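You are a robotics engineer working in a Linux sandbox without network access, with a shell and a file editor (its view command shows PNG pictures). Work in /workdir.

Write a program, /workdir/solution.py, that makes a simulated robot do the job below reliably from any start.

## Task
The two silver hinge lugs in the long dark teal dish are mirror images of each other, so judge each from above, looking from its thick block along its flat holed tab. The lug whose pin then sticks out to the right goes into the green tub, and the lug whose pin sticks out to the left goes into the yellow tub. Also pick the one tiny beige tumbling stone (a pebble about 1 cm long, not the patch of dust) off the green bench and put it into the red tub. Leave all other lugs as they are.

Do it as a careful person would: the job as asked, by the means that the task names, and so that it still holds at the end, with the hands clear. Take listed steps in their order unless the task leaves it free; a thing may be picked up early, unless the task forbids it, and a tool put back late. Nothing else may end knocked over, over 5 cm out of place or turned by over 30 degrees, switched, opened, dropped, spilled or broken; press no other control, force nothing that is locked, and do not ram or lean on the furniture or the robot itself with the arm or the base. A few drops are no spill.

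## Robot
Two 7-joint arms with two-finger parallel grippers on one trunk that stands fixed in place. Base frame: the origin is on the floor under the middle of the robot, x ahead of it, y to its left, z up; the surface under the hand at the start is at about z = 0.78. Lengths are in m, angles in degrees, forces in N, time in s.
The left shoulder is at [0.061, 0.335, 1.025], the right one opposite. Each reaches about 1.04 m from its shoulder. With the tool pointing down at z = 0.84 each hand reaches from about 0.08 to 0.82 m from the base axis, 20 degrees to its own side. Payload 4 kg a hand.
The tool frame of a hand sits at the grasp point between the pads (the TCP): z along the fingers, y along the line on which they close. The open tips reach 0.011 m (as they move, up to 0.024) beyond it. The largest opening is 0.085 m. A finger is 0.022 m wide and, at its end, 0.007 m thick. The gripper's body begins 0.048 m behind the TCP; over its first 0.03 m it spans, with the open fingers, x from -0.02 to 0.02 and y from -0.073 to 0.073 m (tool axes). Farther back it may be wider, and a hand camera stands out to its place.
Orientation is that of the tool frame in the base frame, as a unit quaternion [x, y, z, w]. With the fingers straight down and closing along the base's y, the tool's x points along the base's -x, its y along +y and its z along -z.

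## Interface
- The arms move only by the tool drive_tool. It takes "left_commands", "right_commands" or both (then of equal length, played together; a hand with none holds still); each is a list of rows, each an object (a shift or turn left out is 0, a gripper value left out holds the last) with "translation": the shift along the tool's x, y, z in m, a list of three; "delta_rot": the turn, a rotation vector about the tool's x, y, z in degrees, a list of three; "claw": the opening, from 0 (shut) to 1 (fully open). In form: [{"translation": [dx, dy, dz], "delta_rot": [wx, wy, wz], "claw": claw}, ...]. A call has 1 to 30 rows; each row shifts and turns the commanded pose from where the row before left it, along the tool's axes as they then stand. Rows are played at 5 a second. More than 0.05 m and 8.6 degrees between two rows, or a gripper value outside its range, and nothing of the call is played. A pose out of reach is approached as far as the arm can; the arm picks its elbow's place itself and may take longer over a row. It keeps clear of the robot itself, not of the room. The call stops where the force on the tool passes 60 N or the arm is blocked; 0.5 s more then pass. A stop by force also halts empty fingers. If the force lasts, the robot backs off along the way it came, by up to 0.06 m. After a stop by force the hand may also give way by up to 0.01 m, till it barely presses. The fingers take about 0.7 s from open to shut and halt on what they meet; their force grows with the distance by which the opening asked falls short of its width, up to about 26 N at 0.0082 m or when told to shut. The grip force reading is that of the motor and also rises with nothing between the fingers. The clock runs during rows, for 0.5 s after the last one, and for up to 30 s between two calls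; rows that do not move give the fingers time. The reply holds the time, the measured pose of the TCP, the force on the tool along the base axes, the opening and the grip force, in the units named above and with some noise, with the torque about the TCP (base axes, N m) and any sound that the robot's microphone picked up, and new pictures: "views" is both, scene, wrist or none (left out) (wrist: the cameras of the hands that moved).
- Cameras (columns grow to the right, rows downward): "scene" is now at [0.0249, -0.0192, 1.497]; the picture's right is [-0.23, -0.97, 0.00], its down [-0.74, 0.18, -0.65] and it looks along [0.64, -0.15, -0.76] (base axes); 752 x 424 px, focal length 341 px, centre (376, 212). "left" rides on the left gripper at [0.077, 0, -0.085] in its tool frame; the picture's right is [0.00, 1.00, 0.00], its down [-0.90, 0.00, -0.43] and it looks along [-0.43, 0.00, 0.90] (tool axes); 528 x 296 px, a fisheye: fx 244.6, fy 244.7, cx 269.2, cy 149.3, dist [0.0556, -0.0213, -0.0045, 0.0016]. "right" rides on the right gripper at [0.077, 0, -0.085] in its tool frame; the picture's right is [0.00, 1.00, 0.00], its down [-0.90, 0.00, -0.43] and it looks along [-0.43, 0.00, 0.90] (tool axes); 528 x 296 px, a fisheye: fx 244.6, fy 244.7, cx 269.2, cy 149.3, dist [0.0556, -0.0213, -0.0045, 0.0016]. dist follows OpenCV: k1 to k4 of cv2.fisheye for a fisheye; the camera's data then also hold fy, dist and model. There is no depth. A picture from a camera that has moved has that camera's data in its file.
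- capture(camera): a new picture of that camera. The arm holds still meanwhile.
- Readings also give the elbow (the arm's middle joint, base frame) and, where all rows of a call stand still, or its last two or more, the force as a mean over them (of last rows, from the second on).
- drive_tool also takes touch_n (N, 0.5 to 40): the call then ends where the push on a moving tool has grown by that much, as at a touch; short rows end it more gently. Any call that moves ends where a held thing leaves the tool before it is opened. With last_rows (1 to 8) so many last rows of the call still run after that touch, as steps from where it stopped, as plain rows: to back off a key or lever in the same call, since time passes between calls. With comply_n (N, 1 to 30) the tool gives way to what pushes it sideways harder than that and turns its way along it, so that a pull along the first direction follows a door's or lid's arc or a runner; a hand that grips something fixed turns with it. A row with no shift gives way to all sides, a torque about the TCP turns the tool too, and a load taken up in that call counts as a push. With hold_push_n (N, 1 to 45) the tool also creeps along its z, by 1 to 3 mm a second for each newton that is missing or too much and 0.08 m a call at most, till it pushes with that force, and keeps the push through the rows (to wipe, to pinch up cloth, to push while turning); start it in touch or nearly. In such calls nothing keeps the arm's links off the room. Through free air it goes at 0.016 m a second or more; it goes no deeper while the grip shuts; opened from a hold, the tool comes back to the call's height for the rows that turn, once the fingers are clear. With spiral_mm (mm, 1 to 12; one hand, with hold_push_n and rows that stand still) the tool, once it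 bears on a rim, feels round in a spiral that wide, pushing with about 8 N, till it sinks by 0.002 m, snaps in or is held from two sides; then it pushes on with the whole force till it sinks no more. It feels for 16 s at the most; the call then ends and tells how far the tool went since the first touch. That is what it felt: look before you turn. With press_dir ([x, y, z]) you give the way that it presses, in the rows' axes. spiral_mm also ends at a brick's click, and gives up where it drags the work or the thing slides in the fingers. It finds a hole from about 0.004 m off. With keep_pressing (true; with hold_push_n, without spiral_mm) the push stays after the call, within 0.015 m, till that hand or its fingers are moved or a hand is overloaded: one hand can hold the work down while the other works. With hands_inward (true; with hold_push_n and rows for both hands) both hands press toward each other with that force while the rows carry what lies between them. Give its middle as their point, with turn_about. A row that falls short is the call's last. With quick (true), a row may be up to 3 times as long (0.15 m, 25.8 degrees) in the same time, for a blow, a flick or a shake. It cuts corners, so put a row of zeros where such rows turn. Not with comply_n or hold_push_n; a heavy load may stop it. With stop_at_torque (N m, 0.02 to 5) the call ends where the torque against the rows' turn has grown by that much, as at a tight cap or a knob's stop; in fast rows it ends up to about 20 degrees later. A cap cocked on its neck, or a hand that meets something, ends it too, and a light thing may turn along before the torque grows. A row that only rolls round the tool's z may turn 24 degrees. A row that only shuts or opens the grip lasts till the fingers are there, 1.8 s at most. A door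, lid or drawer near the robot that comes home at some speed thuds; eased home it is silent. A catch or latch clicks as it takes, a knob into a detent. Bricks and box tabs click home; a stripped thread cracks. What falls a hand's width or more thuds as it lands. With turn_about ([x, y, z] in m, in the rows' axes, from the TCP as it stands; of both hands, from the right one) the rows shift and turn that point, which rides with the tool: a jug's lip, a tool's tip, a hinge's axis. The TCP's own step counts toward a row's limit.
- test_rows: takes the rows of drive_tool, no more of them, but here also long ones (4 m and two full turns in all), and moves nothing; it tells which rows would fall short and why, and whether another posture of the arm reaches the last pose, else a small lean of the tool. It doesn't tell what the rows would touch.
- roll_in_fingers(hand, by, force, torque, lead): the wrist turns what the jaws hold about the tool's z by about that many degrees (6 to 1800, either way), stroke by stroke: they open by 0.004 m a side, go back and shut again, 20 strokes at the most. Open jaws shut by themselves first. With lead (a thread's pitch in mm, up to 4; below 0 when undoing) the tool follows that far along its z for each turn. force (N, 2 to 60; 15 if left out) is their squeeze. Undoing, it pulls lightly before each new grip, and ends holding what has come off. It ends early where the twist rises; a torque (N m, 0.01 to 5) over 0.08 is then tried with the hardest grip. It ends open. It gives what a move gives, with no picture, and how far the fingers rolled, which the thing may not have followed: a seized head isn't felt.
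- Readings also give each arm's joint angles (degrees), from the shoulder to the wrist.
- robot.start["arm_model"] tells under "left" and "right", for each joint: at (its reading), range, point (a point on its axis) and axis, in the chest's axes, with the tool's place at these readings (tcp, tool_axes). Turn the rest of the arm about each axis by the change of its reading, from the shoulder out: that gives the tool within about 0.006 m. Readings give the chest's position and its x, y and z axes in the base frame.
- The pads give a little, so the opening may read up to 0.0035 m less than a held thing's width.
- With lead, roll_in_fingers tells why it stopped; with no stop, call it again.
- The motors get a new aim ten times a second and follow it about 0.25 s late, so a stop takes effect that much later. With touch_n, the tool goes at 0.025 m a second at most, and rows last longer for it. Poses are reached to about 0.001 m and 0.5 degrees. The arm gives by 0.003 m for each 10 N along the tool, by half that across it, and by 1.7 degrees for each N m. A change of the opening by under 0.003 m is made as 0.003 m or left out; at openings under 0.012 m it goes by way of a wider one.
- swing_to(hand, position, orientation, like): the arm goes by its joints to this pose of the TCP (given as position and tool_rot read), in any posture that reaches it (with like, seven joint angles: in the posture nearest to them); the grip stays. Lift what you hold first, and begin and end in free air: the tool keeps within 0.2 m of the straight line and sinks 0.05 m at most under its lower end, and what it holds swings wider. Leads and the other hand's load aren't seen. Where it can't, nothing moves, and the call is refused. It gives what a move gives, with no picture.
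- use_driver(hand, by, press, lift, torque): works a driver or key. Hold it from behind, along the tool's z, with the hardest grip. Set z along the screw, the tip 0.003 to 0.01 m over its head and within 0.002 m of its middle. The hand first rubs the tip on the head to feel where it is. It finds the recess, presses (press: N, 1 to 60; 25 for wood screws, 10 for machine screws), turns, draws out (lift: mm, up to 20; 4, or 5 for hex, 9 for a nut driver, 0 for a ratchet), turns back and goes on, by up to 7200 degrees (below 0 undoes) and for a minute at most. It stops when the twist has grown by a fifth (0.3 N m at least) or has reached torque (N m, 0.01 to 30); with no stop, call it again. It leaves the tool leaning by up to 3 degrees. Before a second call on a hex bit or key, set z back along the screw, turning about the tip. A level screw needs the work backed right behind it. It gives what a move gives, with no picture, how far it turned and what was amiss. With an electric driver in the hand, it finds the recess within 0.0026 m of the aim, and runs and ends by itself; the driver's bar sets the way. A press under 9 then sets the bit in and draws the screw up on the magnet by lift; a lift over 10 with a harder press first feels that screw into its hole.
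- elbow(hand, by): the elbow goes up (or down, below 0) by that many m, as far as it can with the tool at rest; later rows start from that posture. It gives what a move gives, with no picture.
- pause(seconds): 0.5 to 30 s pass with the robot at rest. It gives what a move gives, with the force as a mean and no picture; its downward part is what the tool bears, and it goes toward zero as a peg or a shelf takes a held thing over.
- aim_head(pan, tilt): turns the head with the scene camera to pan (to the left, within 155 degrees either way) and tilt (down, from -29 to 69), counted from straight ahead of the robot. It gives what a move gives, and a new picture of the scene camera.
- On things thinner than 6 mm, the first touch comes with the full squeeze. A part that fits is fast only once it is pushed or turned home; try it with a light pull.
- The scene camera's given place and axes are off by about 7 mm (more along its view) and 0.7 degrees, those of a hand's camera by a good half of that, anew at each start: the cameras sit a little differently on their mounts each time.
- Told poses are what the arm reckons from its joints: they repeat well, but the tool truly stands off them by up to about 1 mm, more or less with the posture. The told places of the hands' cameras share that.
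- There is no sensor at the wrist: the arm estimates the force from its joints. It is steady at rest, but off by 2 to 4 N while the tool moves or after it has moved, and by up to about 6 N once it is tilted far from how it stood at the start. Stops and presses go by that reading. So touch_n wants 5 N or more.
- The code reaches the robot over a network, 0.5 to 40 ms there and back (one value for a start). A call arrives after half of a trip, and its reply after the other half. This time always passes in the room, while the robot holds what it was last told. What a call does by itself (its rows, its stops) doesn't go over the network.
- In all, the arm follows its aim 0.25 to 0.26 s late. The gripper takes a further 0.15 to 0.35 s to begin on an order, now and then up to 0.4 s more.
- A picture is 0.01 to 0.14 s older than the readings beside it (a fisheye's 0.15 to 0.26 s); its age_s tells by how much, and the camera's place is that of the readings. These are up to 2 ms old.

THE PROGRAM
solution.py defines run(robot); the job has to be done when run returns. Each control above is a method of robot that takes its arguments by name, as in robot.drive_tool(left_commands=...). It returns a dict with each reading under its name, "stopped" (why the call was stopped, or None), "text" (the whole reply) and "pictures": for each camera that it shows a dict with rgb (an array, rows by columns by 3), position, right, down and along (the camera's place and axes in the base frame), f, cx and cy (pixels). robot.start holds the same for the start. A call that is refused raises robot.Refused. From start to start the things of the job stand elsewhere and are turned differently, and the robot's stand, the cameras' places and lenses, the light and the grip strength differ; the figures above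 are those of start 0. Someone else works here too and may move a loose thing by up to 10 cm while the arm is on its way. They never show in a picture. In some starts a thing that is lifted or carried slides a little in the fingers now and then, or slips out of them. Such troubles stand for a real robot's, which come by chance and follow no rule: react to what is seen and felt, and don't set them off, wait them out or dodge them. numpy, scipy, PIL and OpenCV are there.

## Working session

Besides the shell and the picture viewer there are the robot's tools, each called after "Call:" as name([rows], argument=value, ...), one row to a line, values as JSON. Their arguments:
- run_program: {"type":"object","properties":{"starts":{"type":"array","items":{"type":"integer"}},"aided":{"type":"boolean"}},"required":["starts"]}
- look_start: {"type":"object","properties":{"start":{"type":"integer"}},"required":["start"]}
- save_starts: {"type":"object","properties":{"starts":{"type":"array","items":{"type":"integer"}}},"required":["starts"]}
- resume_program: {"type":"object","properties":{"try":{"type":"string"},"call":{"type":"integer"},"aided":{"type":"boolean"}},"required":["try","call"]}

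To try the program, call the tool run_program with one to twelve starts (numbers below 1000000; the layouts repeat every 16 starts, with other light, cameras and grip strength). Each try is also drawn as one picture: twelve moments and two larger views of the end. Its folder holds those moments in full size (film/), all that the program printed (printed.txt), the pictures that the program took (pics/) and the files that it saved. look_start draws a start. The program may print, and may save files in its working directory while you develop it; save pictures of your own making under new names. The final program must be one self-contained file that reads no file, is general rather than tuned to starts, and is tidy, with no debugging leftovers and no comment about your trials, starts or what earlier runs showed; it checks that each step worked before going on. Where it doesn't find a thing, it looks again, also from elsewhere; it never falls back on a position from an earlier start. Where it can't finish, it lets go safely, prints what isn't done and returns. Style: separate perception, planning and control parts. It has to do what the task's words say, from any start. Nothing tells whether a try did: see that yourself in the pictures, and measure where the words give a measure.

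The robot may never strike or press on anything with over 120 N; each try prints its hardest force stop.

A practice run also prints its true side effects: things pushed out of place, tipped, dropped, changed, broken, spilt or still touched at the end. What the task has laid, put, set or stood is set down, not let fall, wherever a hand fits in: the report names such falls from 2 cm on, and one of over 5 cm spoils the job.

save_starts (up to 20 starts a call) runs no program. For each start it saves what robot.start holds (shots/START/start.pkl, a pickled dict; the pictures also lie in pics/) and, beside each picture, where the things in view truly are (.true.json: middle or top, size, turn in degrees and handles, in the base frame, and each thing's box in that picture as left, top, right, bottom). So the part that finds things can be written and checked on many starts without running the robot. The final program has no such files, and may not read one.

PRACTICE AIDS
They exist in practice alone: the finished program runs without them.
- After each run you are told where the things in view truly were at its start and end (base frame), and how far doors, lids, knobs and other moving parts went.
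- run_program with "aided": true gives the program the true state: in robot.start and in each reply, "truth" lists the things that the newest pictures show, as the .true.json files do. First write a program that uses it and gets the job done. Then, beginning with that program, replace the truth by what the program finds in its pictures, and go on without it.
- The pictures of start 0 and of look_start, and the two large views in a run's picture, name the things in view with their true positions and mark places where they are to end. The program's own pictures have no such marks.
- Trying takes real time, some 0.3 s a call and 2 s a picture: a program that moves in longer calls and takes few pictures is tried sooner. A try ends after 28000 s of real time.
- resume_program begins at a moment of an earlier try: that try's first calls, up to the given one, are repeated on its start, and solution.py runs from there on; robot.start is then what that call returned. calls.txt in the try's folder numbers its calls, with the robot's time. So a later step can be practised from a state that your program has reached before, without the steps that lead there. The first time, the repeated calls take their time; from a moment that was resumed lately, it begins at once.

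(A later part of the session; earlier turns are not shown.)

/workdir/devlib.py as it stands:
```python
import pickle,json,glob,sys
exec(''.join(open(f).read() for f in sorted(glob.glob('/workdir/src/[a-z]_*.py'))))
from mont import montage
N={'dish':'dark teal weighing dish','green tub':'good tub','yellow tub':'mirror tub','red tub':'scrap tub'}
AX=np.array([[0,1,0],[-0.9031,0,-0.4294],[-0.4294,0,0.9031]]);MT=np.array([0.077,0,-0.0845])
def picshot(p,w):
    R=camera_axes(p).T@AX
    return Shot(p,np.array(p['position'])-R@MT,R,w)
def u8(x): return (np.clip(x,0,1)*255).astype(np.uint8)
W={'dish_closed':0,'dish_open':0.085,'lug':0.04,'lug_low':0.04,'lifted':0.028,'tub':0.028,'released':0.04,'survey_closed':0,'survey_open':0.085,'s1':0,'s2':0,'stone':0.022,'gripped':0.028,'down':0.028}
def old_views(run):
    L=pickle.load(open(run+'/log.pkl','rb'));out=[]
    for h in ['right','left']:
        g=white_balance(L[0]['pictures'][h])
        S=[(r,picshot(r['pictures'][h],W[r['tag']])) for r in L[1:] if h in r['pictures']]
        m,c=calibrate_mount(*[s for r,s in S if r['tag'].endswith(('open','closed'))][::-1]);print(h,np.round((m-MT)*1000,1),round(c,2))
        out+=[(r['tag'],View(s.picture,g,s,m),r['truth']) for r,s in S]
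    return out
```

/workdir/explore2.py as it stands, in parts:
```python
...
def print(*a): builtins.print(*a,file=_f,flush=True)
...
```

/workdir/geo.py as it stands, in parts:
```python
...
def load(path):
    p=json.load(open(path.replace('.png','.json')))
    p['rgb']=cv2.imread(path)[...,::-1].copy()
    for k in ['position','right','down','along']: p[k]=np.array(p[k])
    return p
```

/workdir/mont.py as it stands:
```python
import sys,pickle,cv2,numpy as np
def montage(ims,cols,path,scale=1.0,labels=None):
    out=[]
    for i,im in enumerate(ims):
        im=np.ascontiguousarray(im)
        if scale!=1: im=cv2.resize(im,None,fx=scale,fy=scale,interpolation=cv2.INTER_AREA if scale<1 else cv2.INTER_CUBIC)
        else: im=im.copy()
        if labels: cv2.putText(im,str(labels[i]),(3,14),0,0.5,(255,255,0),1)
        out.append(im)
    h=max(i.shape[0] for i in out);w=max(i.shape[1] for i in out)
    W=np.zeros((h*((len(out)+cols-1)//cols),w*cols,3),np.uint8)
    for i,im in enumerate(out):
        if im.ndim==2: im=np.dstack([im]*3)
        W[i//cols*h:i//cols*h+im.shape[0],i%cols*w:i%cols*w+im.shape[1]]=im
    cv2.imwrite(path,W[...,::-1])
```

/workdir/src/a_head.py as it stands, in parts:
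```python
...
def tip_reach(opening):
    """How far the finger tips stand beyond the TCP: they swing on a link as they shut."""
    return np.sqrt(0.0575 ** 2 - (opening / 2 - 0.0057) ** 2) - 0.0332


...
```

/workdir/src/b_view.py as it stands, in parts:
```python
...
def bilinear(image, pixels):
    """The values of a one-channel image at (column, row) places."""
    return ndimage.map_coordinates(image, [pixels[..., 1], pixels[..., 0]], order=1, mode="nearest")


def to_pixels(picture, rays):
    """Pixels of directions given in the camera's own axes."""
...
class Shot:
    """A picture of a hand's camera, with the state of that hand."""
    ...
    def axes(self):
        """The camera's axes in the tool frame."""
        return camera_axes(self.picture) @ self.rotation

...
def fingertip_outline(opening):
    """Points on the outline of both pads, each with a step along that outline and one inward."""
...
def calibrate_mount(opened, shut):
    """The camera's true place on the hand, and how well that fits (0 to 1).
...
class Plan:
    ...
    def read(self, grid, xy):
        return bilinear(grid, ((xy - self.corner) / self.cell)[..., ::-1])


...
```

View /workdir/start0/pics/000_scene.png

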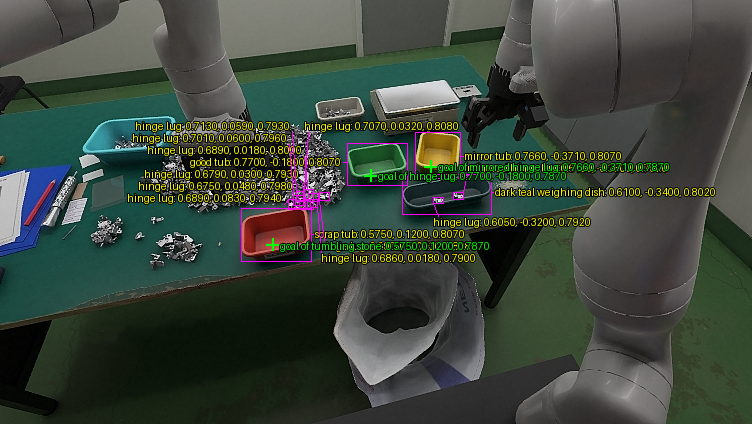

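```bash
cd /workdir && cat explore2.py; cat t_cal.py; cat shots/0/pics/*right*.true.json | head -c 3000; ls shots/0 shots/0/pics
```

```text
import numpy as np, pickle, cv2
from scipy.spatial.transform import Rotation as Rot
_f=open('out.txt','w')
import builtins
def print(*a): builtins.print(*a,file=_f,flush=True)
SH={'left':np.array([0.061,0.335,1.025]),'right':np.array([0.061,-0.335,1.025])}
def R_down(yaw=0): return Rot.from_euler('z',yaw,degrees=True)*Rot.from_quat([0,1,0,0])
def R_reach(h,p,yaw):
    d=(p-SH[h])[:2];d/=np.linalg.norm(d)
    for lean in range(0,45,1):
        R=Rot.from_rotvec(np.radians(lean)*np.array([d[1],-d[0],0]))*R_down(yaw)
        if np.linalg.norm(p-0.31*R.apply([0,0,1])-SH[h])<0.70: break
    print('lean',lean)
    return R
def reach(w): return 0.011+np.sqrt(0.0575**2-(w/2-0.0057)**2)-0.0442
class A:
    def __init__(s,robot): s.r=robot; s.last=robot.start; s.log=[]; s.T={}
    def move(s,h,p,R,claw=None,step=0.04,still=0,tag='',**kw):
        p=np.array(p,float)
        p0=np.array(s.last[h+'_position']);R0=Rot.from_quat(s.last[h+'_tool_rot'])
        rv=(R0.inv()*R).as_rotvec()
        n=int(max(1,np.ceil(np.linalg.norm(p-p0)/step),np.ceil(np.degrees(np.linalg.norm(rv))/8)))
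        rows=[]
        for i in range(n):
            Ri=R0*Rot.from_rotvec(rv*i/n)
            r={'translation':Ri.inv().apply((np.array(p)-p0)/n).tolist(),'delta_rot':np.degrees(rv/n).tolist()}
            if claw is not None: r['claw']=claw
            rows.append(r)
        rows+=[{'translation':[0,0,0]}]*still
        s.last=s.r.drive_tool(**{h+'_commands':rows},**kw); s.show(h,tag,p)
        return s.last
    def show(s,h,tag,p=None):
        L=s.last
        if not L['text'].startswith('time_s'): print('   TEXT',L['text'].split('time_s')[0])
        print(tag,h[0],'' if p is None else np.round(p,4),L[h+'_position'],L['stopped'],L['time_s'],L[h+'_wrist_force'],L[h+'_gripper_width'],L[h+'_gripper_force'],L.get('sound'))
    def grip(s,h,w):
        s.last=s.r.drive_tool(**{h+'_commands':[{'claw':w/0.085}]}); s.show(h,'grip')
    def cap(s,c,tag=''):
        r=s.r.capture(camera=c); r['tag']=tag; s.log.append(r); s.upd(r['truth']); return r
    def upd(s,T):
        for t in T:
            if t['name']=='hinge lug':
                if 'hinge lug' not in s.T and t['centre'][1]>-0.2: continue
                if 'good tub' in s.T and t['centre'][1]>s.T['good tub']['centre'][1]+0.05: continue
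            if t['name'] in s.T and np.linalg.norm(np.array(s.T[t['name']]['centre'])-t['centre'])>0.002: print('   moved',t['name'],t['centre'],t['yaw'],t['tilt'])
            s.T[t['name']]=t
def run(robot):
    a=A(robot); a.upd(robot.start['truth']); a.log.append(robot.start)
    C=lambda n: np.array(a.T[n]['centre'])
    d=(C('hinge lug')+C('mirrored hinge lug'))/2; red=C('scrap tub')
    a.move('left',[0.42,0.35,1.05],R_down())
    a.move('right',[d[0]+0.03,d[1],0.97],R_down(),claw=0,still=2);a.cap('right','dish_closed')
    a.grip('right',0.085);a.cap('right','dish_open')
    for lug,tub in [('hinge lug','good tub'),('mirrored hinge lug','mirror tub')]:
        c=C(lug)
        a.move('right',[d[0]+0.03,c[1],0.87],R_down(),claw=0.04/0.085,still=2);a.cap('right','lug')
        c=C(lug); c[0]+=0.005 if lug=='hinge lug' else -0.005
        a.move('right',[c[0],c[1],0.84],R_down(),still=2);a.cap('right','lug_low')
        a.move('right',[c[0],c[1],0.784+reach(0.04)+0.005],R_down(),still=2)
        a.move('right',[c[0],c[1],0.784+reach(0.04)-0.006],R_down(),step=0.001,touch_n=5,tag='touch')
        z=a.last['right_position'][2]; print('floor',z-reach(0.04))
        a.move('right',[c[0],c[1],0.784+reach(0.028)+0.0007],R_down(),still=1)
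        a.grip('right',0.0)
        a.move('right',[c[0],c[1],0.88],R_down(),step=0.02);a.cap('right','lifted')
        t=C(tub); yaw=(a.T[tub]['yaw']+90+90)%180-90; yaw=0 if a.last['right_joint angles'][6]>0 and yaw<-25 else yaw; yaw=0 if a.last['right_joint angles'][6]<0 and yaw<-25 else yaw
        R=R_reach('right',np.array([t[0],t[1],0.89]),yaw)
        tip=np.array([t[0],t[1],0.783]);ax=R.apply([0,0,1])
        a.move('right',tip-0.024*ax+[0,0,0.08],R,step=0.025);a.cap('right','tub')
        if abs(yaw-((a.T[tub]['yaw']+180)%180-90))>30: a.move('right',tip-0.024*ax+[0,0,0.08],R_reach('right',np.array([t[0],t[1],0.89]),60),step=0.025); a.move('right',tip-0.024*ax+[0,0,0.08],R:=R_reach('right',np.array([t[0],t[1],0.89]),(a.T[tub]['yaw']+90)%180),step=0.025)
        a.move('right',tip-0.024*ax+[0,0,0.012],R,step=0.02,still=2)
        a.move('right',tip-0.024*ax+[0,0,-0.008],R,step=0.0015,touch_n=5,tag='touch')
        a.grip('right',0.04)
        a.move('right',tip-0.024*ax+[0,0,0.08],R,step=0.02);a.cap('right','released')
    a.move('right',[d[0]-0.05,d[1],1.0],R_down())
    a.move('left',[red[0]+0.06,red[1]+0.15,1.0],R_down(),claw=0,still=2);a.cap('left','survey_closed')
    a.grip('left',0.085);a.cap('left','survey_open')
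    a.move('left',[red[0]+0.10,red[1]+0.10,0.9],R_down(),claw=0,still=2);a.cap('left','s1')
    if 'tumbling stone' not in a.T:
        a.move('left',[red[0]+0.06,red[1]+0.25,0.9],R_down(),claw=0,still=2);a.cap('left','s2')
    c=C('tumbling stone');print('stone',a.T['tumbling stone'],np.round(c-red,3))
    a.move('left',[c[0]+0.03,c[1],0.88],R_down(),claw=0.022/0.085,still=2);a.cap('left','stone')
    pickle.dump(a.log,open('log.pkl','wb'))
import pickle,json,glob,sys
exec(open('src/a_head.py').read()+open('src/b_view.py').read())
def mkshot(r,h,pic=None): return Shot(pic or r['pictures'][h],np.array(r[h+'_position']),Rotation.from_quat(r[h+'_tool_rot']).as_matrix(),r[h+'_gripper_width'])
from mont import montage
N={'dish':'dark teal weighing dish','green tub':'good tub','yellow tub':'mirror tub','red tub':'scrap tub'}
ims=[]
for s in range(16):
    d=pickle.load(open(f'shots/{s}/start.pkl','rb'))
    T={t['name']:t for c in ['left','scene','right'] for t in json.load(open(f'shots/{s}/pics/000_{c}.true.json'))['things']}
    if N['dish'] not in T: T[N['dish']]={'centre':np.array(T['scrap tub']['centre'])+[0.035,-0.46,0],'yaw':-90}
    for h in ['left','right','scene']:
        g=white_balance(d['pictures'][h])
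        if h=='scene': v=View(d['pictures'][h],g);o=f'{s} {h[0]}'
        else:
            sh=mkshot(d,h); m,c=calibrate_mount([sh]); v=View(sh.picture,g,sh,m)
            o=f'{s} {h[0]} {np.round((m-sh.told_mount)*1000,1)} {c:.2f}'
        o+=f' hue {v.bench_hue:.0f}'
        for n in N:
            f=find_vessel(v,n,(0.65,0),(0.3,0.7))
            o+=f' |{n[0]} '+('-' if f is None else '%.0f %.0f %.0f° %.2f'%(*((f.xy-T[N[n]]['centre'][:2])*1000),wrapped(f.yaw-T[N[n]]['yaw'],180),f.fit))
        print(o)
        if h=='right' and s<6: ims.append((np.clip(v.rgb*(0.6+0.4*v.visible[...,None])+0.25*(1-v.visible[...,None])*[0,0,1],0,1)*255).astype(np.uint8))
montage(ims,3,'/tmp/o.png')
{"time_s": 0.0, "things": [{"name": "hinge lug", "centre": [0.605, -0.32, 0.792], "size": [0.028, 0.021, 0.016], "yaw": -90.0, "tilt": 0, "foot_top_z": [0.784, 0.8], "box": [282, 148, 298, 161]}, {"name": "good tub", "centre": [0.77, -0.18, 0.807], "size": [0.164, 0.124, 0.055], "yaw": -90.0, "tilt": 0, "foot_top_z": [0.78, 0.835], "box": [314, 201, 397, 258]}, {"name": "mirrored hinge lug", "centre": [0.615, -0.38, 0.792], "size": [0.028, 0.021, 0.016], "yaw": -90.0, "tilt": 0, "foot_top_z": [0.784, 0.8], "box": [248, 152, 264, 164]}, {"name": "mirror tub", "centre": [0.766, -0.371, 0.807], "size": [0.164, 0.124, 0.055], "yaw": -25.0, "tilt": 0, "foot_top_z": [0.78, 0.835], "box": [220, 191, 305, 265]}, {"name": "scrap tub", "centre": [0.575, 0.12, 0.807], "size": [0.164, 0.124, 0.055], "yaw": -90.0, "tilt": 0, "foot_top_z": [0.78, 0.835], "box": [458, 116, 521, 177]}, {"name": "dark teal weighing dish", "centre": [0.61, -0.34, 0.802], "size": [0.25, 0.085, 0.045], "yaw": -90.0, "tilt": 0, "foot_top_z": [0.78, 0.825], "box": [204, 139, 353, 186]}, {"name": "hinge lug", "centre": [0.675, 0.048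, 0.798], "size": [0.028, 0.021, 0.016], "yaw": -35.0, "tilt": 50, "foot_top_z": [0.78, 0.816], "box": [447, 176, 455, 190]}, {"name": "hinge lug", "centre": [0.679, 0.03, 0.793], "size": [0.028, 0.021, 0.016], "yaw": -19.0, "tilt": 49, "foot_top_z": [0.775, 0.811], "box": [439, 178, 449, 191]}, {"name": "hinge lug", "centre": [0.676, 0.06, 0.788], "size": [0.028, 0.021, 0.016], "yaw": -56.0, "tilt": 0, "foot_top_z": [0.78, 0.796], "box": [453, 175, 459, 184]}, {"name": "hinge lug", "centre": [0.689, 0.083, 0.794], "size": [0.028, 0.021, 0.016], "yaw": -132.0, "tilt": 90, "foot_top_z": [0.78, 0.808], "box": [452, 180, 461, 193]}, {"name": "hinge lug", "centre": [0.689, 0.018, 0.8], "size": [0.028, 0.021, 0.016], "yaw": 131.0, "tilt": 151, "foot_top_z": [0.786, 0.814], "box": [433, 187, 447, 198]}, {"name": "hinge lug", "centre": [0.69, -0.013, 0.808], "size": [0.028, 0.021, 0.016], "yaw": 80.0, "tilt": 20, "foot_top_z": [0.795, 0.821], "box": [424, 185, 437, 197]}, {"name": "hinge lug", "centre": [0.701, 0.06, 0.796], "size": [0.028, 0.021, 0.016], "yaw": 23.0, "tilt": 52, "foot_top_z": [0.78, 0.812], "box": [446, 185, 455, 199]}, {"name": "hinge lug", "centre": [0.686, 0.018, 0.79], "size": [0.028, 0.021, 0.016], "yaw": -140.0, "tilt": 90, "foot_top_z": [0.78, 0.801], "box": [435, 178, 442, 191]}, {"name": "hinge lug", "centre": [0.707, 0.032, 0.808], "size": [0.028, 0.021, 0.016], "yaw": 140.0, "tilt": 34, "foot_top_z": [0.792, 0.823], "box": [436, 190, 448, 205]}, {"name": "hinge lug", "centre": [0.713, 0.059, 0.793], "size": [0.028, 0.021, 0.016], "yaw": 137.0, "tilt": 107, "foot_top_z": [0.777, 0.81], "box": [443, 190, 454, 203]}]}shots/0:
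pics
start.pkl

shots/0/pics:
000_left.json
000_left.png
000_left.true.json
000_right.json
000_right.png
000_right.true.json
000_scene.json
000_scene.png
000_scene.true.json
```

```bash
cd /workdir && cat > /tmp/c.py <<'E'
import sys,time; sys.path.insert(0,'/workdir')
from devlib import *
ims=[]
for run,h in [('runs/004_start0','right'),('runs/004_start0','left'),('runs/005_start1','right'),('runs/005_start1','left')]:
    L=pickle.load(open(run+'/log.pkl','rb'))
    S=[picshot(r['pictures'][h],W[r['tag']]) for r in L[1:] if h in r['pictures'] and r['tag'].endswith(('open','closed'))][::-1]
    print([s.tcp.round(4) for s in S],[s.picture.get('age_s') for s in S])
    m,c=calibrate_mount(*S);print(h,np.round((m-MT)*1000,1),c)
    row=[]
    for s in S:
        im=cv2.resize((255*(s.picture['rgb']/255.)**0.55).astype(np.uint8),None,fx=4,fy=4,interpolation=cv2.INTER_CUBIC)
        e=fingertip_outline(s.opening)[0]
        for p in to_pixels(s.picture,(e-m)@s.axes.T): cv2.circle(im,tuple(np.round(p*4+1.5).astype(int)),1,(255,0,0),-1)
        row.append(im)
    ims.append(np.hstack([row[0][150:750,480:900],row[1][150:750,860:1300],row[0][150:750,1260:1680]]))
montage(ims[:2],1,'/tmp/o.png');montage(ims[2:],1,'/tmp/o2.png')
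E
python /tmp/c.py
```

```text
[array([ 0.6399, -0.3503,  0.9695]), array([ 0.6401, -0.3507,  0.9698])] [0.191, 0.191]
right [ 0.5 -1.7 -0.8] 0.4195457696914673
[array([0.6349, 0.2698, 0.9999]), array([0.6348, 0.2697, 0.9996])] [0.238, 0.262]
left [ 1.8 -8.  -1.7] 0.25165292620658875
[array([ 0.6409, -0.2996,  0.9698]), array([ 0.6409, -0.2996,  0.9696])] [0.228, 0.219]
right [ 0.8  2.3 -4. ] 0.37182366847991943
[array([0.6357, 0.3191, 1.0001]), array([0.6357, 0.319 , 0.9997])] [0.176, 0.201]
left [ 1.  -0.7  3.7] 0.2492326945066452
```

View /tmp/o.png

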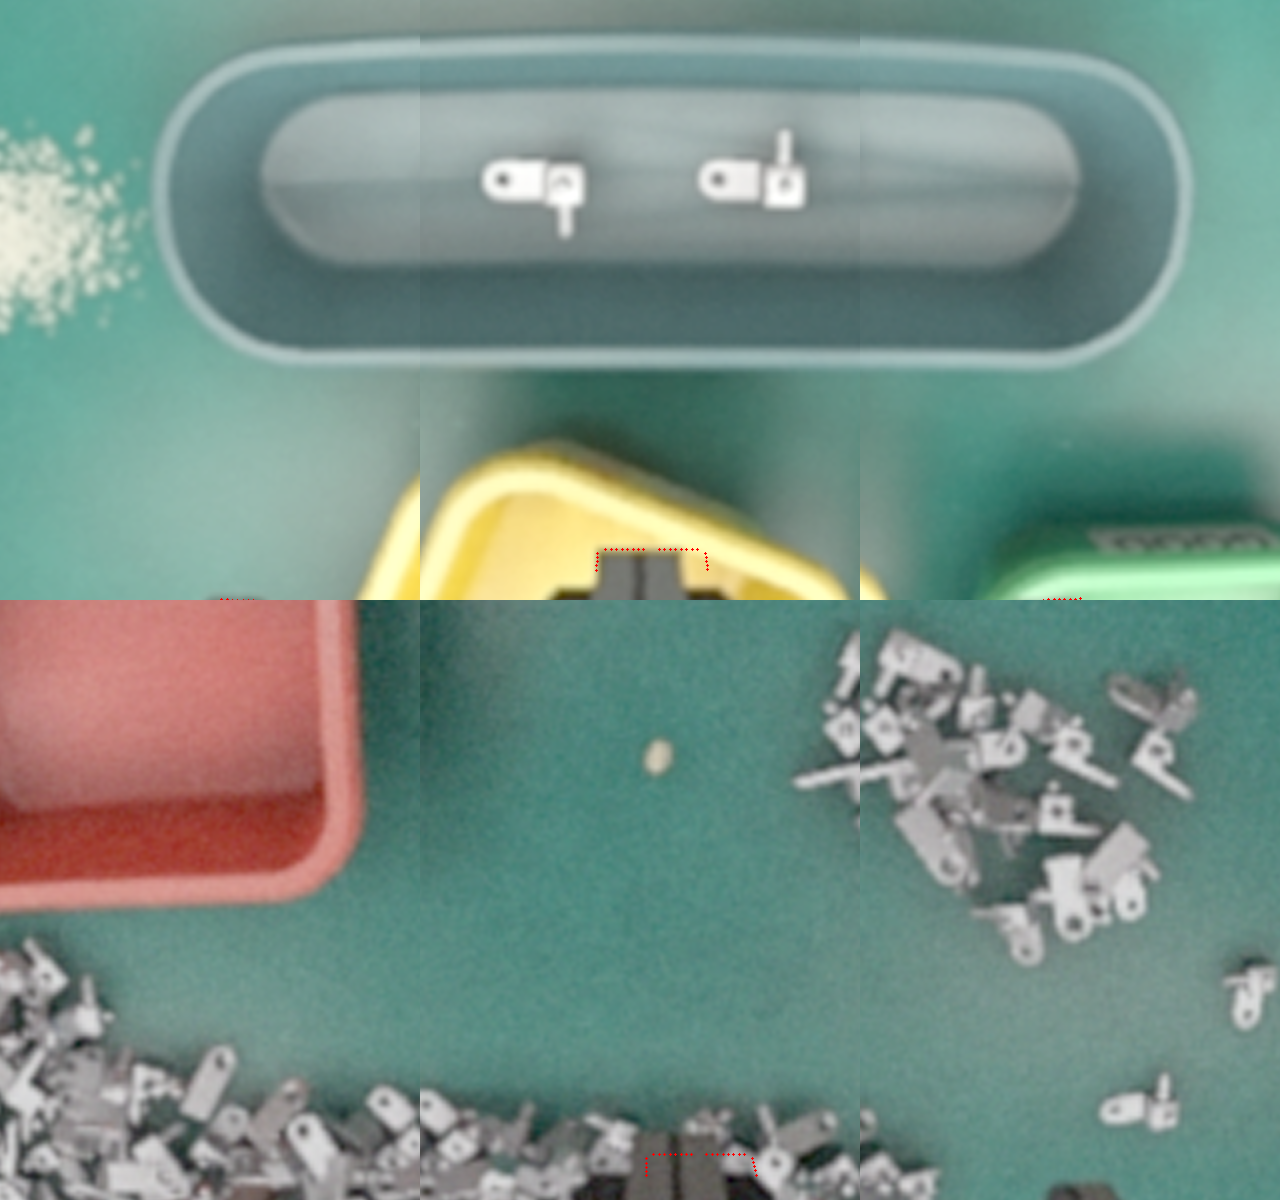

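```bash
cd /workdir && sed -i 's/row\[0\]\[150:750,480:900\],row\[1\]\[150:750,860:1300\],row\[0\]\[150:750,1260:1680\]/row[0][640:1000,560:980],row[1][640:1000,860:1300],row[0][640:1000,1180:1600]/; s/^montage.*/montage(ims,1,"\/tmp\/o.png")/' /tmp/c.py && python /tmp/c.py
```

```text
[array([ 0.6399, -0.3503,  0.9695]), array([ 0.6401, -0.3507,  0.9698])] [0.191, 0.191]
right [ 0.5 -1.7 -0.8] 0.4195457696914673
[array([0.6349, 0.2698, 0.9999]), array([0.6348, 0.2697, 0.9996])] [0.238, 0.262]
left [ 1.8 -8.  -1.7] 0.25165292620658875
[array([ 0.6409, -0.2996,  0.9698]), array([ 0.6409, -0.2996,  0.9696])] [0.228, 0.219]
right [ 0.8  2.3 -4. ] 0.37182366847991943
[array([0.6357, 0.3191, 1.0001]), array([0.6357, 0.319 , 0.9997])] [0.176, 0.201]
left [ 1.  -0.7  3.7] 0.2492326945066452
```

View /tmp/o.png

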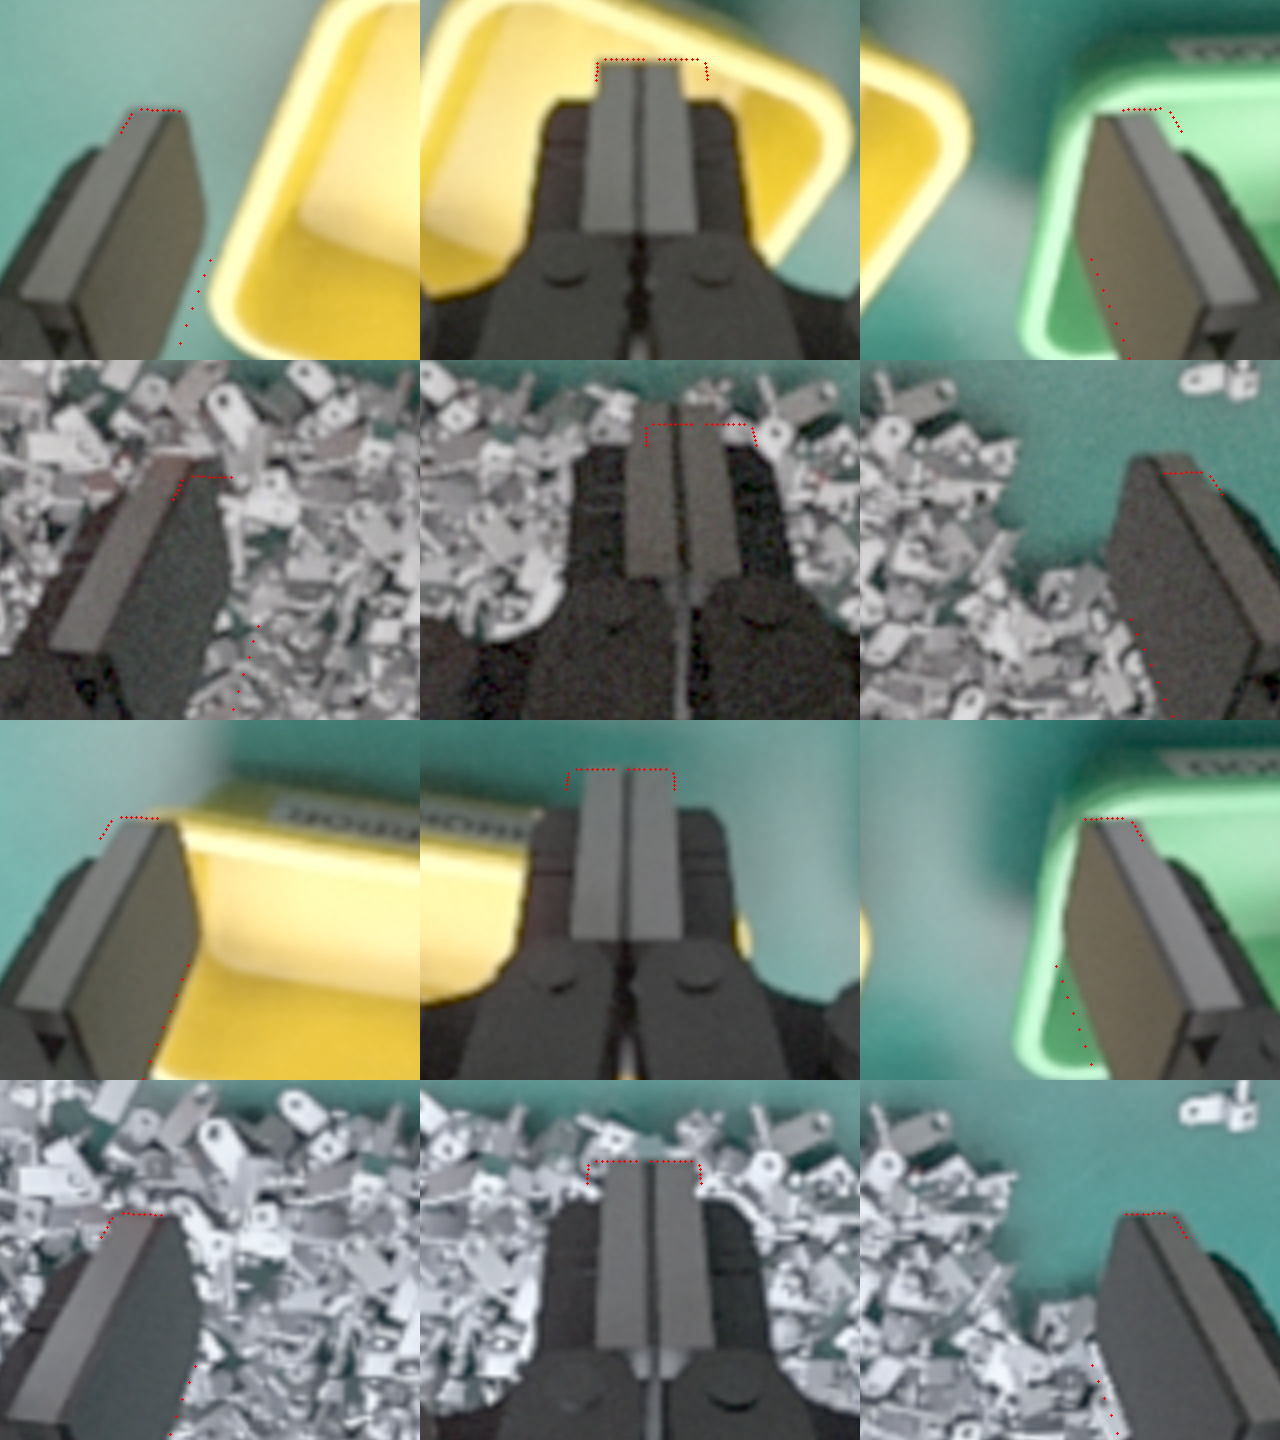

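```bash
cd /workdir && cat > /tmp/g.py <<'E'
import sys,time; sys.path.insert(0,'/workdir')
from devlib import *
def mkshot(r,h): return Shot(r['pictures'][h],np.array(r[h+'_position']),Rotation.from_quat(r[h+'_tool_rot']).as_matrix(),r[h+'_gripper_width'])
shots=[mkshot(pickle.load(open(f'shots/{s}/start.pkl','rb')),h) for s in range(16) for h in ('left','right')]
def outline(op,g):
    inner=op/2;tip=tip_reach(op);near=0.011
    out,far,tip2,in2=g
    X,Y,Z=np.eye(3)*0.001
    o=[((near,y,tip),Y,-Z) for y in np.linspace(inner+0.001,inner+0.005,6)]
    o+=[((near,inner+out,tip-b),Z,-Y) for b in np.linspace(0.001,0.005,6)]
    o+=[((x,inner,tip+tip2),X,Y) for x in np.linspace(-0.007,0.008,8)]
    o+=[((-far,inner+in2,tip-b),Z,Y) for b in np.linspace(0.008,0.03,8)]
    o=np.array(o);return np.moveaxis(np.concatenate([o,o*(1,-1,1)]),1,0)
def prep(s,g):
    e,a,i=outline(0.085,g)
    px=lambda p,m: to_pixels(s.picture,(p-m[...,None,:])@s.axes.T)
    t=px(e+a,MT)-px(e,MT);n=t[:,::-1]*(1,-1)/np.linalg.norm(t,axis=1,keepdims=True)
    n*=np.sign(np.sum(n*(px(e+i,MT)-px(e,MT)),axis=1,keepdims=True))
    return e,n,px
def fit(s,g):
    lum=cv2.GaussianBlur(s.picture['rgb'].astype(np.float32).mean(axis=2),(0,0),0.6)
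    e,n,px=prep(s,g)
    grid=np.array(list(product(np.arange(-0.012,0.0121,0.001),repeat=3)))
    p=px(e,MT+grid);i,o=bilinear(lum,p+2*n),bilinear(lum,p-2*n);c=((o-i)/(o+i+10)).mean(axis=1)
    m=MT+grid[np.argmax(c)]
    # subpixel edge offsets
    for it in range(3):
        p=px(e,m);d=np.linspace(-3,3,25)
        prof=bilinear(lum,p[:,None]-d[None,:,None]*n[:,None]);gr=np.maximum(np.gradient(prof,axis=1),0)**2
        off=-(gr*d).sum(1)/(gr.sum(1)+1e-6);tg=p+off[:,None]*n
        r=optimize.least_squares(lambda x:((px(e,MT+x/1000)-tg)*n).sum(1),(m-MT)*1000,loss='soft_l1',f_scale=0.3);m=MT+r.x/1000
    return m,c.max(),r.fun
g=np.array([0.0065,0.011,0,0])
for g in [(0.0065,0.011,0,0),(0.006,0.009,0,0),(0.006,0.009,-0.002,0),(0.006,0.009,-0.001,0)]:
    R=[fit(s,g) for s in shots]
    M=np.array([r[0]-MT for r in R])*1000;res=np.array([r[2] for r in R]);res=np.median(np.concatenate([res[:,:28],res[:,28:]]),axis=0)
    print(g,M.mean(0).round(1),M.std(0).round(1),np.round(np.mean([r[1] for r in R]),2),np.round(np.min([r[1] for r in R]),2));print(res.round(1))
ims=[]
for s,r in list(zip(shots,R))[:12]:
    im=cv2.resize((255*(s.picture['rgb']/255.)**0.55).astype(np.uint8),None,fx=6,fy=6,interpolation=cv2.INTER_CUBIC)
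    P=to_pixels(s.picture,(outline(0.085,g)[0]-r[0])@s.axes.T)
    for p in P: cv2.circle(im,tuple(np.round(p*6+2.5).astype(int)),2,(255,0,0),-1)
    c=np.round(P[0]*6).astype(int); ims.append(im[c[1]-40:c[1]+420,c[0]-140:c[0]+160])
montage(ims,4,'/tmp/o.png')
E
python /tmp/g.py
```

```text
(0.0065, 0.011, 0, 0) [-0.1  0.2  1.3] [2.1 1.9 4.2] 0.3 0.21
[-0.6 -0.7 -0.7 -0.7 -0.5 -0.5  0.   0.3  0.4  0.4  0.5  0.4  0.8  1.3
  1.5  1.6  1.6  1.6  1.7  1.6 -0.5 -0.4 -0.5 -0.4 -0.4 -0.4 -0.4 -0.3]
(0.006, 0.009, 0, 0) [ 1.1  0.1 -0.1] [2.2 1.8 4.3] 0.31 0.25
[-0.3 -0.3 -0.4 -0.5 -0.4 -0.3  1.5  2.1  2.3  2.4  2.4  2.4 -0.1  0.3
  0.4  0.4  0.5  0.4  0.5  0.5  0.   0.1  0.   0.1  0.1  0.2  0.1  0.1]
(0.006, 0.009, -0.002, 0) [ 1.5  0.2 -0.8] [2.2 1.8 4.3] 0.28 0.23
[-0.5 -0.5 -0.5 -0.7 -0.5 -0.4  1.2  2.1  2.4  2.5  2.5  2.5  0.2  1.
  1.3  1.5  1.6  1.5  1.5  1.6 -0.2 -0.1 -0.1 -0.1 -0.1  0.  -0.1 -0.1]
(0.006, 0.009, -0.001, 0) [ 1.3  0.1 -0.6] [2.2 1.8 4.3] 0.3 0.24
[-0.4 -0.4 -0.5 -0.6 -0.4 -0.4  1.3  2.1  2.4  2.5  2.5  2.5  0.1  0.7
  0.8  0.9  0.9  1.   0.9  1.  -0.1 -0.1 -0.1 -0.1 -0.   0.1 -0.  -0. ]
```

View /tmp/o.png

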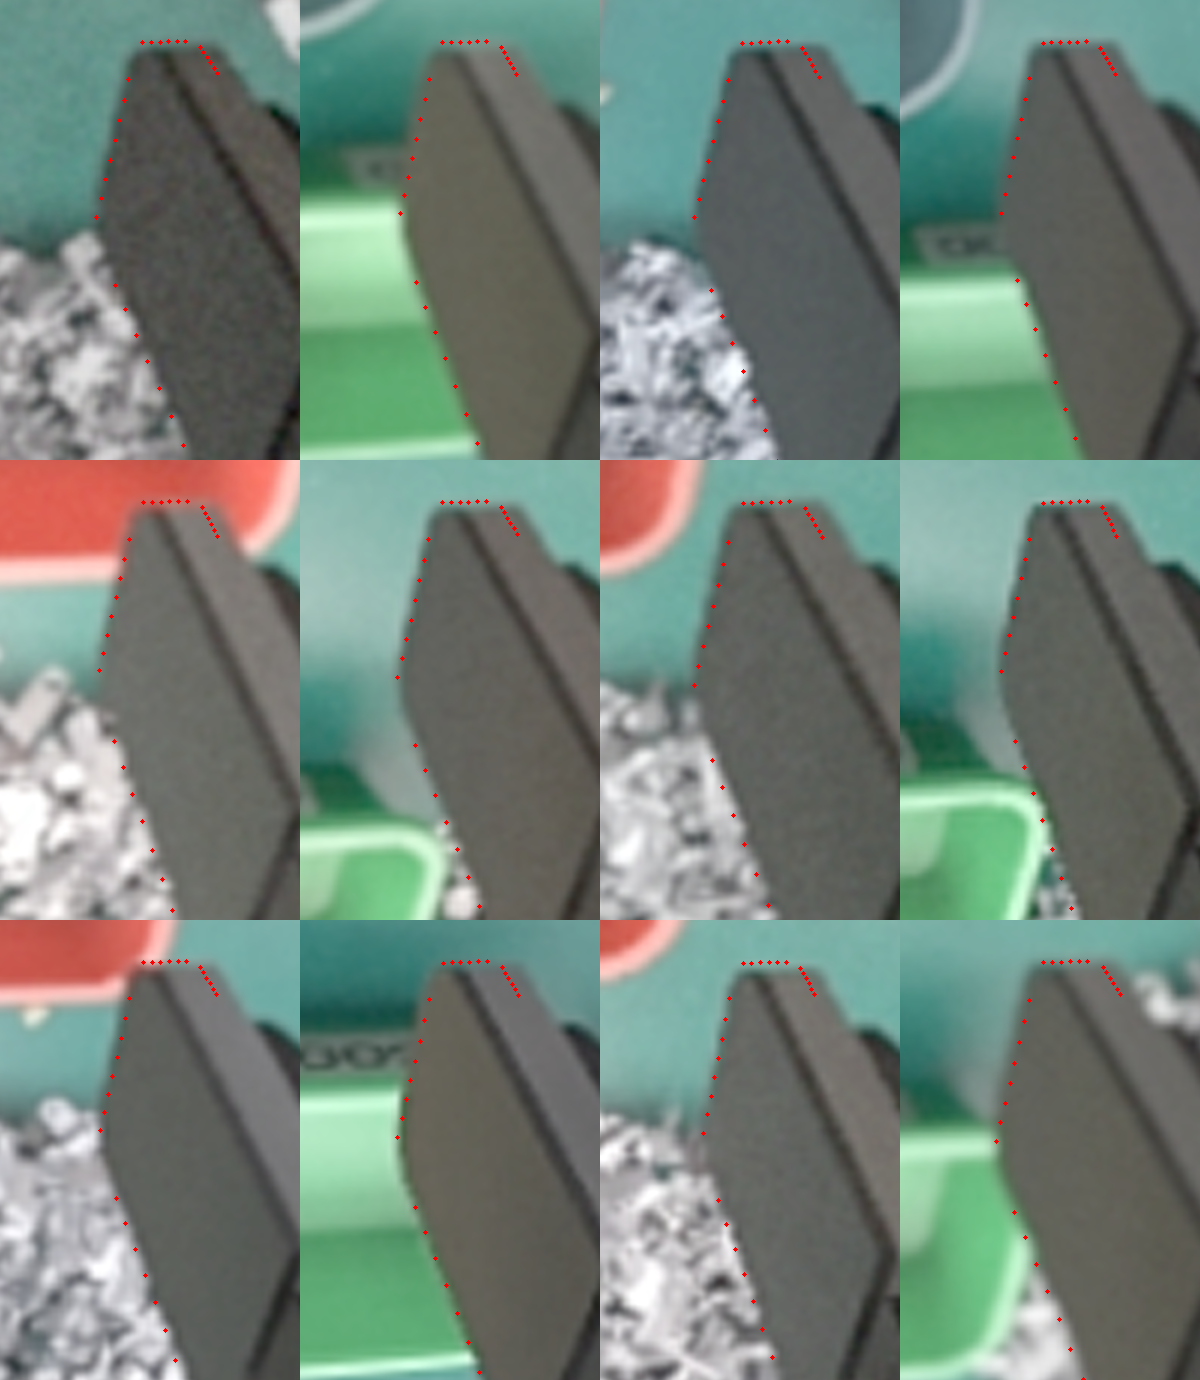

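```bash
cd /workdir && python - <<'E'
s=open('/tmp/g.py').read()
s=s.replace("inner=op/2;tip=tip_reach(op);near=0.011\n    out,far,tip2,in2=g","out,far,tip2,in2,din=g;inner=op/2+din;tip=tip_reach(op);near=0.011")
s=s.replace("inner+0.001,inner+0.005","inner+0.0015,inner+0.006").replace("-0.007,0.008","-0.005,0.008")
s=s.replace("[(0.0065,0.011,0,0),(0.006,0.009,0,0),(0.006,0.009,-0.002,0),(0.006,0.009,-0.001,0)]","[(0.0076,0.011,0,0,0),(0.0076,0.0105,0.0005,0,0),(0.008,0.011,0,0,-0.0005),(0.0078,0.011,0,0,-0.001),(0.0076,0.0105,0,0,-0.0005)]")
open('/tmp/g.py','w').write(s)
E
python /tmp/g.py
```

```text
(0.0076, 0.011, 0, 0, 0) [ 1.5 -0.  -0.7] [2.6 1.9 4.5] 0.3 0.2
[-0.4 -0.5 -0.6 -0.5 -0.5 -0.4 -0.1  0.1  0.1  0.1  0.1  0.1  0.4  0.4
  0.5  0.5  0.5  0.4  0.5  0.5 -1.5 -1.3 -1.3 -1.4 -1.3 -1.4 -1.5 -1.5]
(0.0076, 0.0105, 0.0005, 0, 0) [1.  0.1 0.1] [2.4 1.9 4.2] 0.32 0.22
[-0.3 -0.4 -0.5 -0.3 -0.3 -0.2 -0.1 -0.   0.   0.   0.   0.   0.2  0.2
  0.3  0.3  0.3  0.2  0.3  0.3 -1.  -0.8 -1.  -0.9 -1.  -1.  -1.  -1. ]
(0.008, 0.011, 0, 0, -0.0005) [ 1.5  0.3 -0.2] [3.  2.5 4.8] 0.28 0.19
[-0.2 -0.3 -0.3 -0.3 -0.2 -0.2 -0.2 -0.1 -0.1 -0.1 -0.  -0.1  0.1  0.2
  0.2  0.2  0.3  0.2  0.2  0.2 -1.6 -1.5 -1.7 -1.7 -1.6 -1.8 -1.9 -1.7]
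(0.0078, 0.011, 0, 0, -0.001) [-0.  -0.1  1.7] [2.4 1.9 4.3] 0.27 0.19
[-0.3 -0.3 -0.4 -0.3 -0.2 -0.2 -0.2 -0.  -0.  -0.1 -0.  -0.   0.   0.2
  0.2  0.2  0.3  0.2  0.2  0.2 -1.7 -1.6 -1.5 -1.9 -1.7 -1.9 -2.1 -1.8]
(0.0076, 0.0105, 0, 0, -0.0005) [ 0.6 -0.1  0.6] [2.5 1.9 4.2] 0.3 0.21
[-0.4 -0.5 -0.6 -0.5 -0.4 -0.3 -0.1  0.   0.1  0.1  0.1  0.1  0.3  0.4
  0.4  0.4  0.5  0.4  0.4  0.5 -1.4 -1.2 -1.2 -1.3 -1.2 -1.3 -1.4 -1.2]
```

```bash
cd /workdir && python - <<'E'
s=open('/tmp/g.py').read()
import re
s=re.sub(r"for g in \[.*\]:","for g in [(0.0076,0.009,0,0,0),(0.0078,0.0085,0,0,-0.0003),(0.008,0.0085,0,0,-0.0005),(0.0076,0.009,0.0005,0,0)]:",s)
open('/tmp/g.py','w').write(s)
E
python /tmp/g.py
```

```text
(0.0076, 0.009, 0, 0, 0) [ 1.3  0.1 -0.3] [2.2 1.9 4.4] 0.34 0.25
[-0.3 -0.4 -0.5 -0.4 -0.3 -0.2  0.1  0.3  0.4  0.4  0.4  0.4  0.2  0.3
  0.3  0.3  0.4  0.3  0.3  0.3 -0.1 -0.1 -0.1 -0.1  0.   0.1 -0.1 -0.1]
(0.0078, 0.0085, 0, 0, -0.0003) [1.1 0.1 0.2] [2.2 1.8 4.4] 0.34 0.25
[-0.1 -0.2 -0.4 -0.3 -0.2 -0.1  0.1  0.2  0.3  0.3  0.3  0.2  0.   0.1
  0.2  0.2  0.2  0.1  0.2  0.2 -0.  -0.  -0.   0.   0.1  0.2  0.1  0. ]
(0.008, 0.0085, 0, 0, -0.0005) [0.9 0.1 0.5] [2.2 1.8 4.4] 0.34 0.25
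[-0.  -0.1 -0.3 -0.2 -0.1 -0.1 -0.1  0.   0.1  0.1  0.   0.  -0.   0.1
  0.1  0.1  0.1  0.1  0.1  0.1 -0.2 -0.1 -0.2 -0.2 -0.1 -0.  -0.1 -0.1]
(0.0076, 0.009, 0.0005, 0, 0) [ 1.2  0.1 -0. ] [2.2 1.8 4.4] 0.34 0.25
[-0.1 -0.3 -0.4 -0.2 -0.2 -0.1  0.1  0.2  0.3  0.3  0.3  0.2  0.1  0.1
  0.2  0.2  0.2  0.1  0.2  0.1 -0.  -0.  -0.   0.   0.1  0.1  0.   0. ]
```

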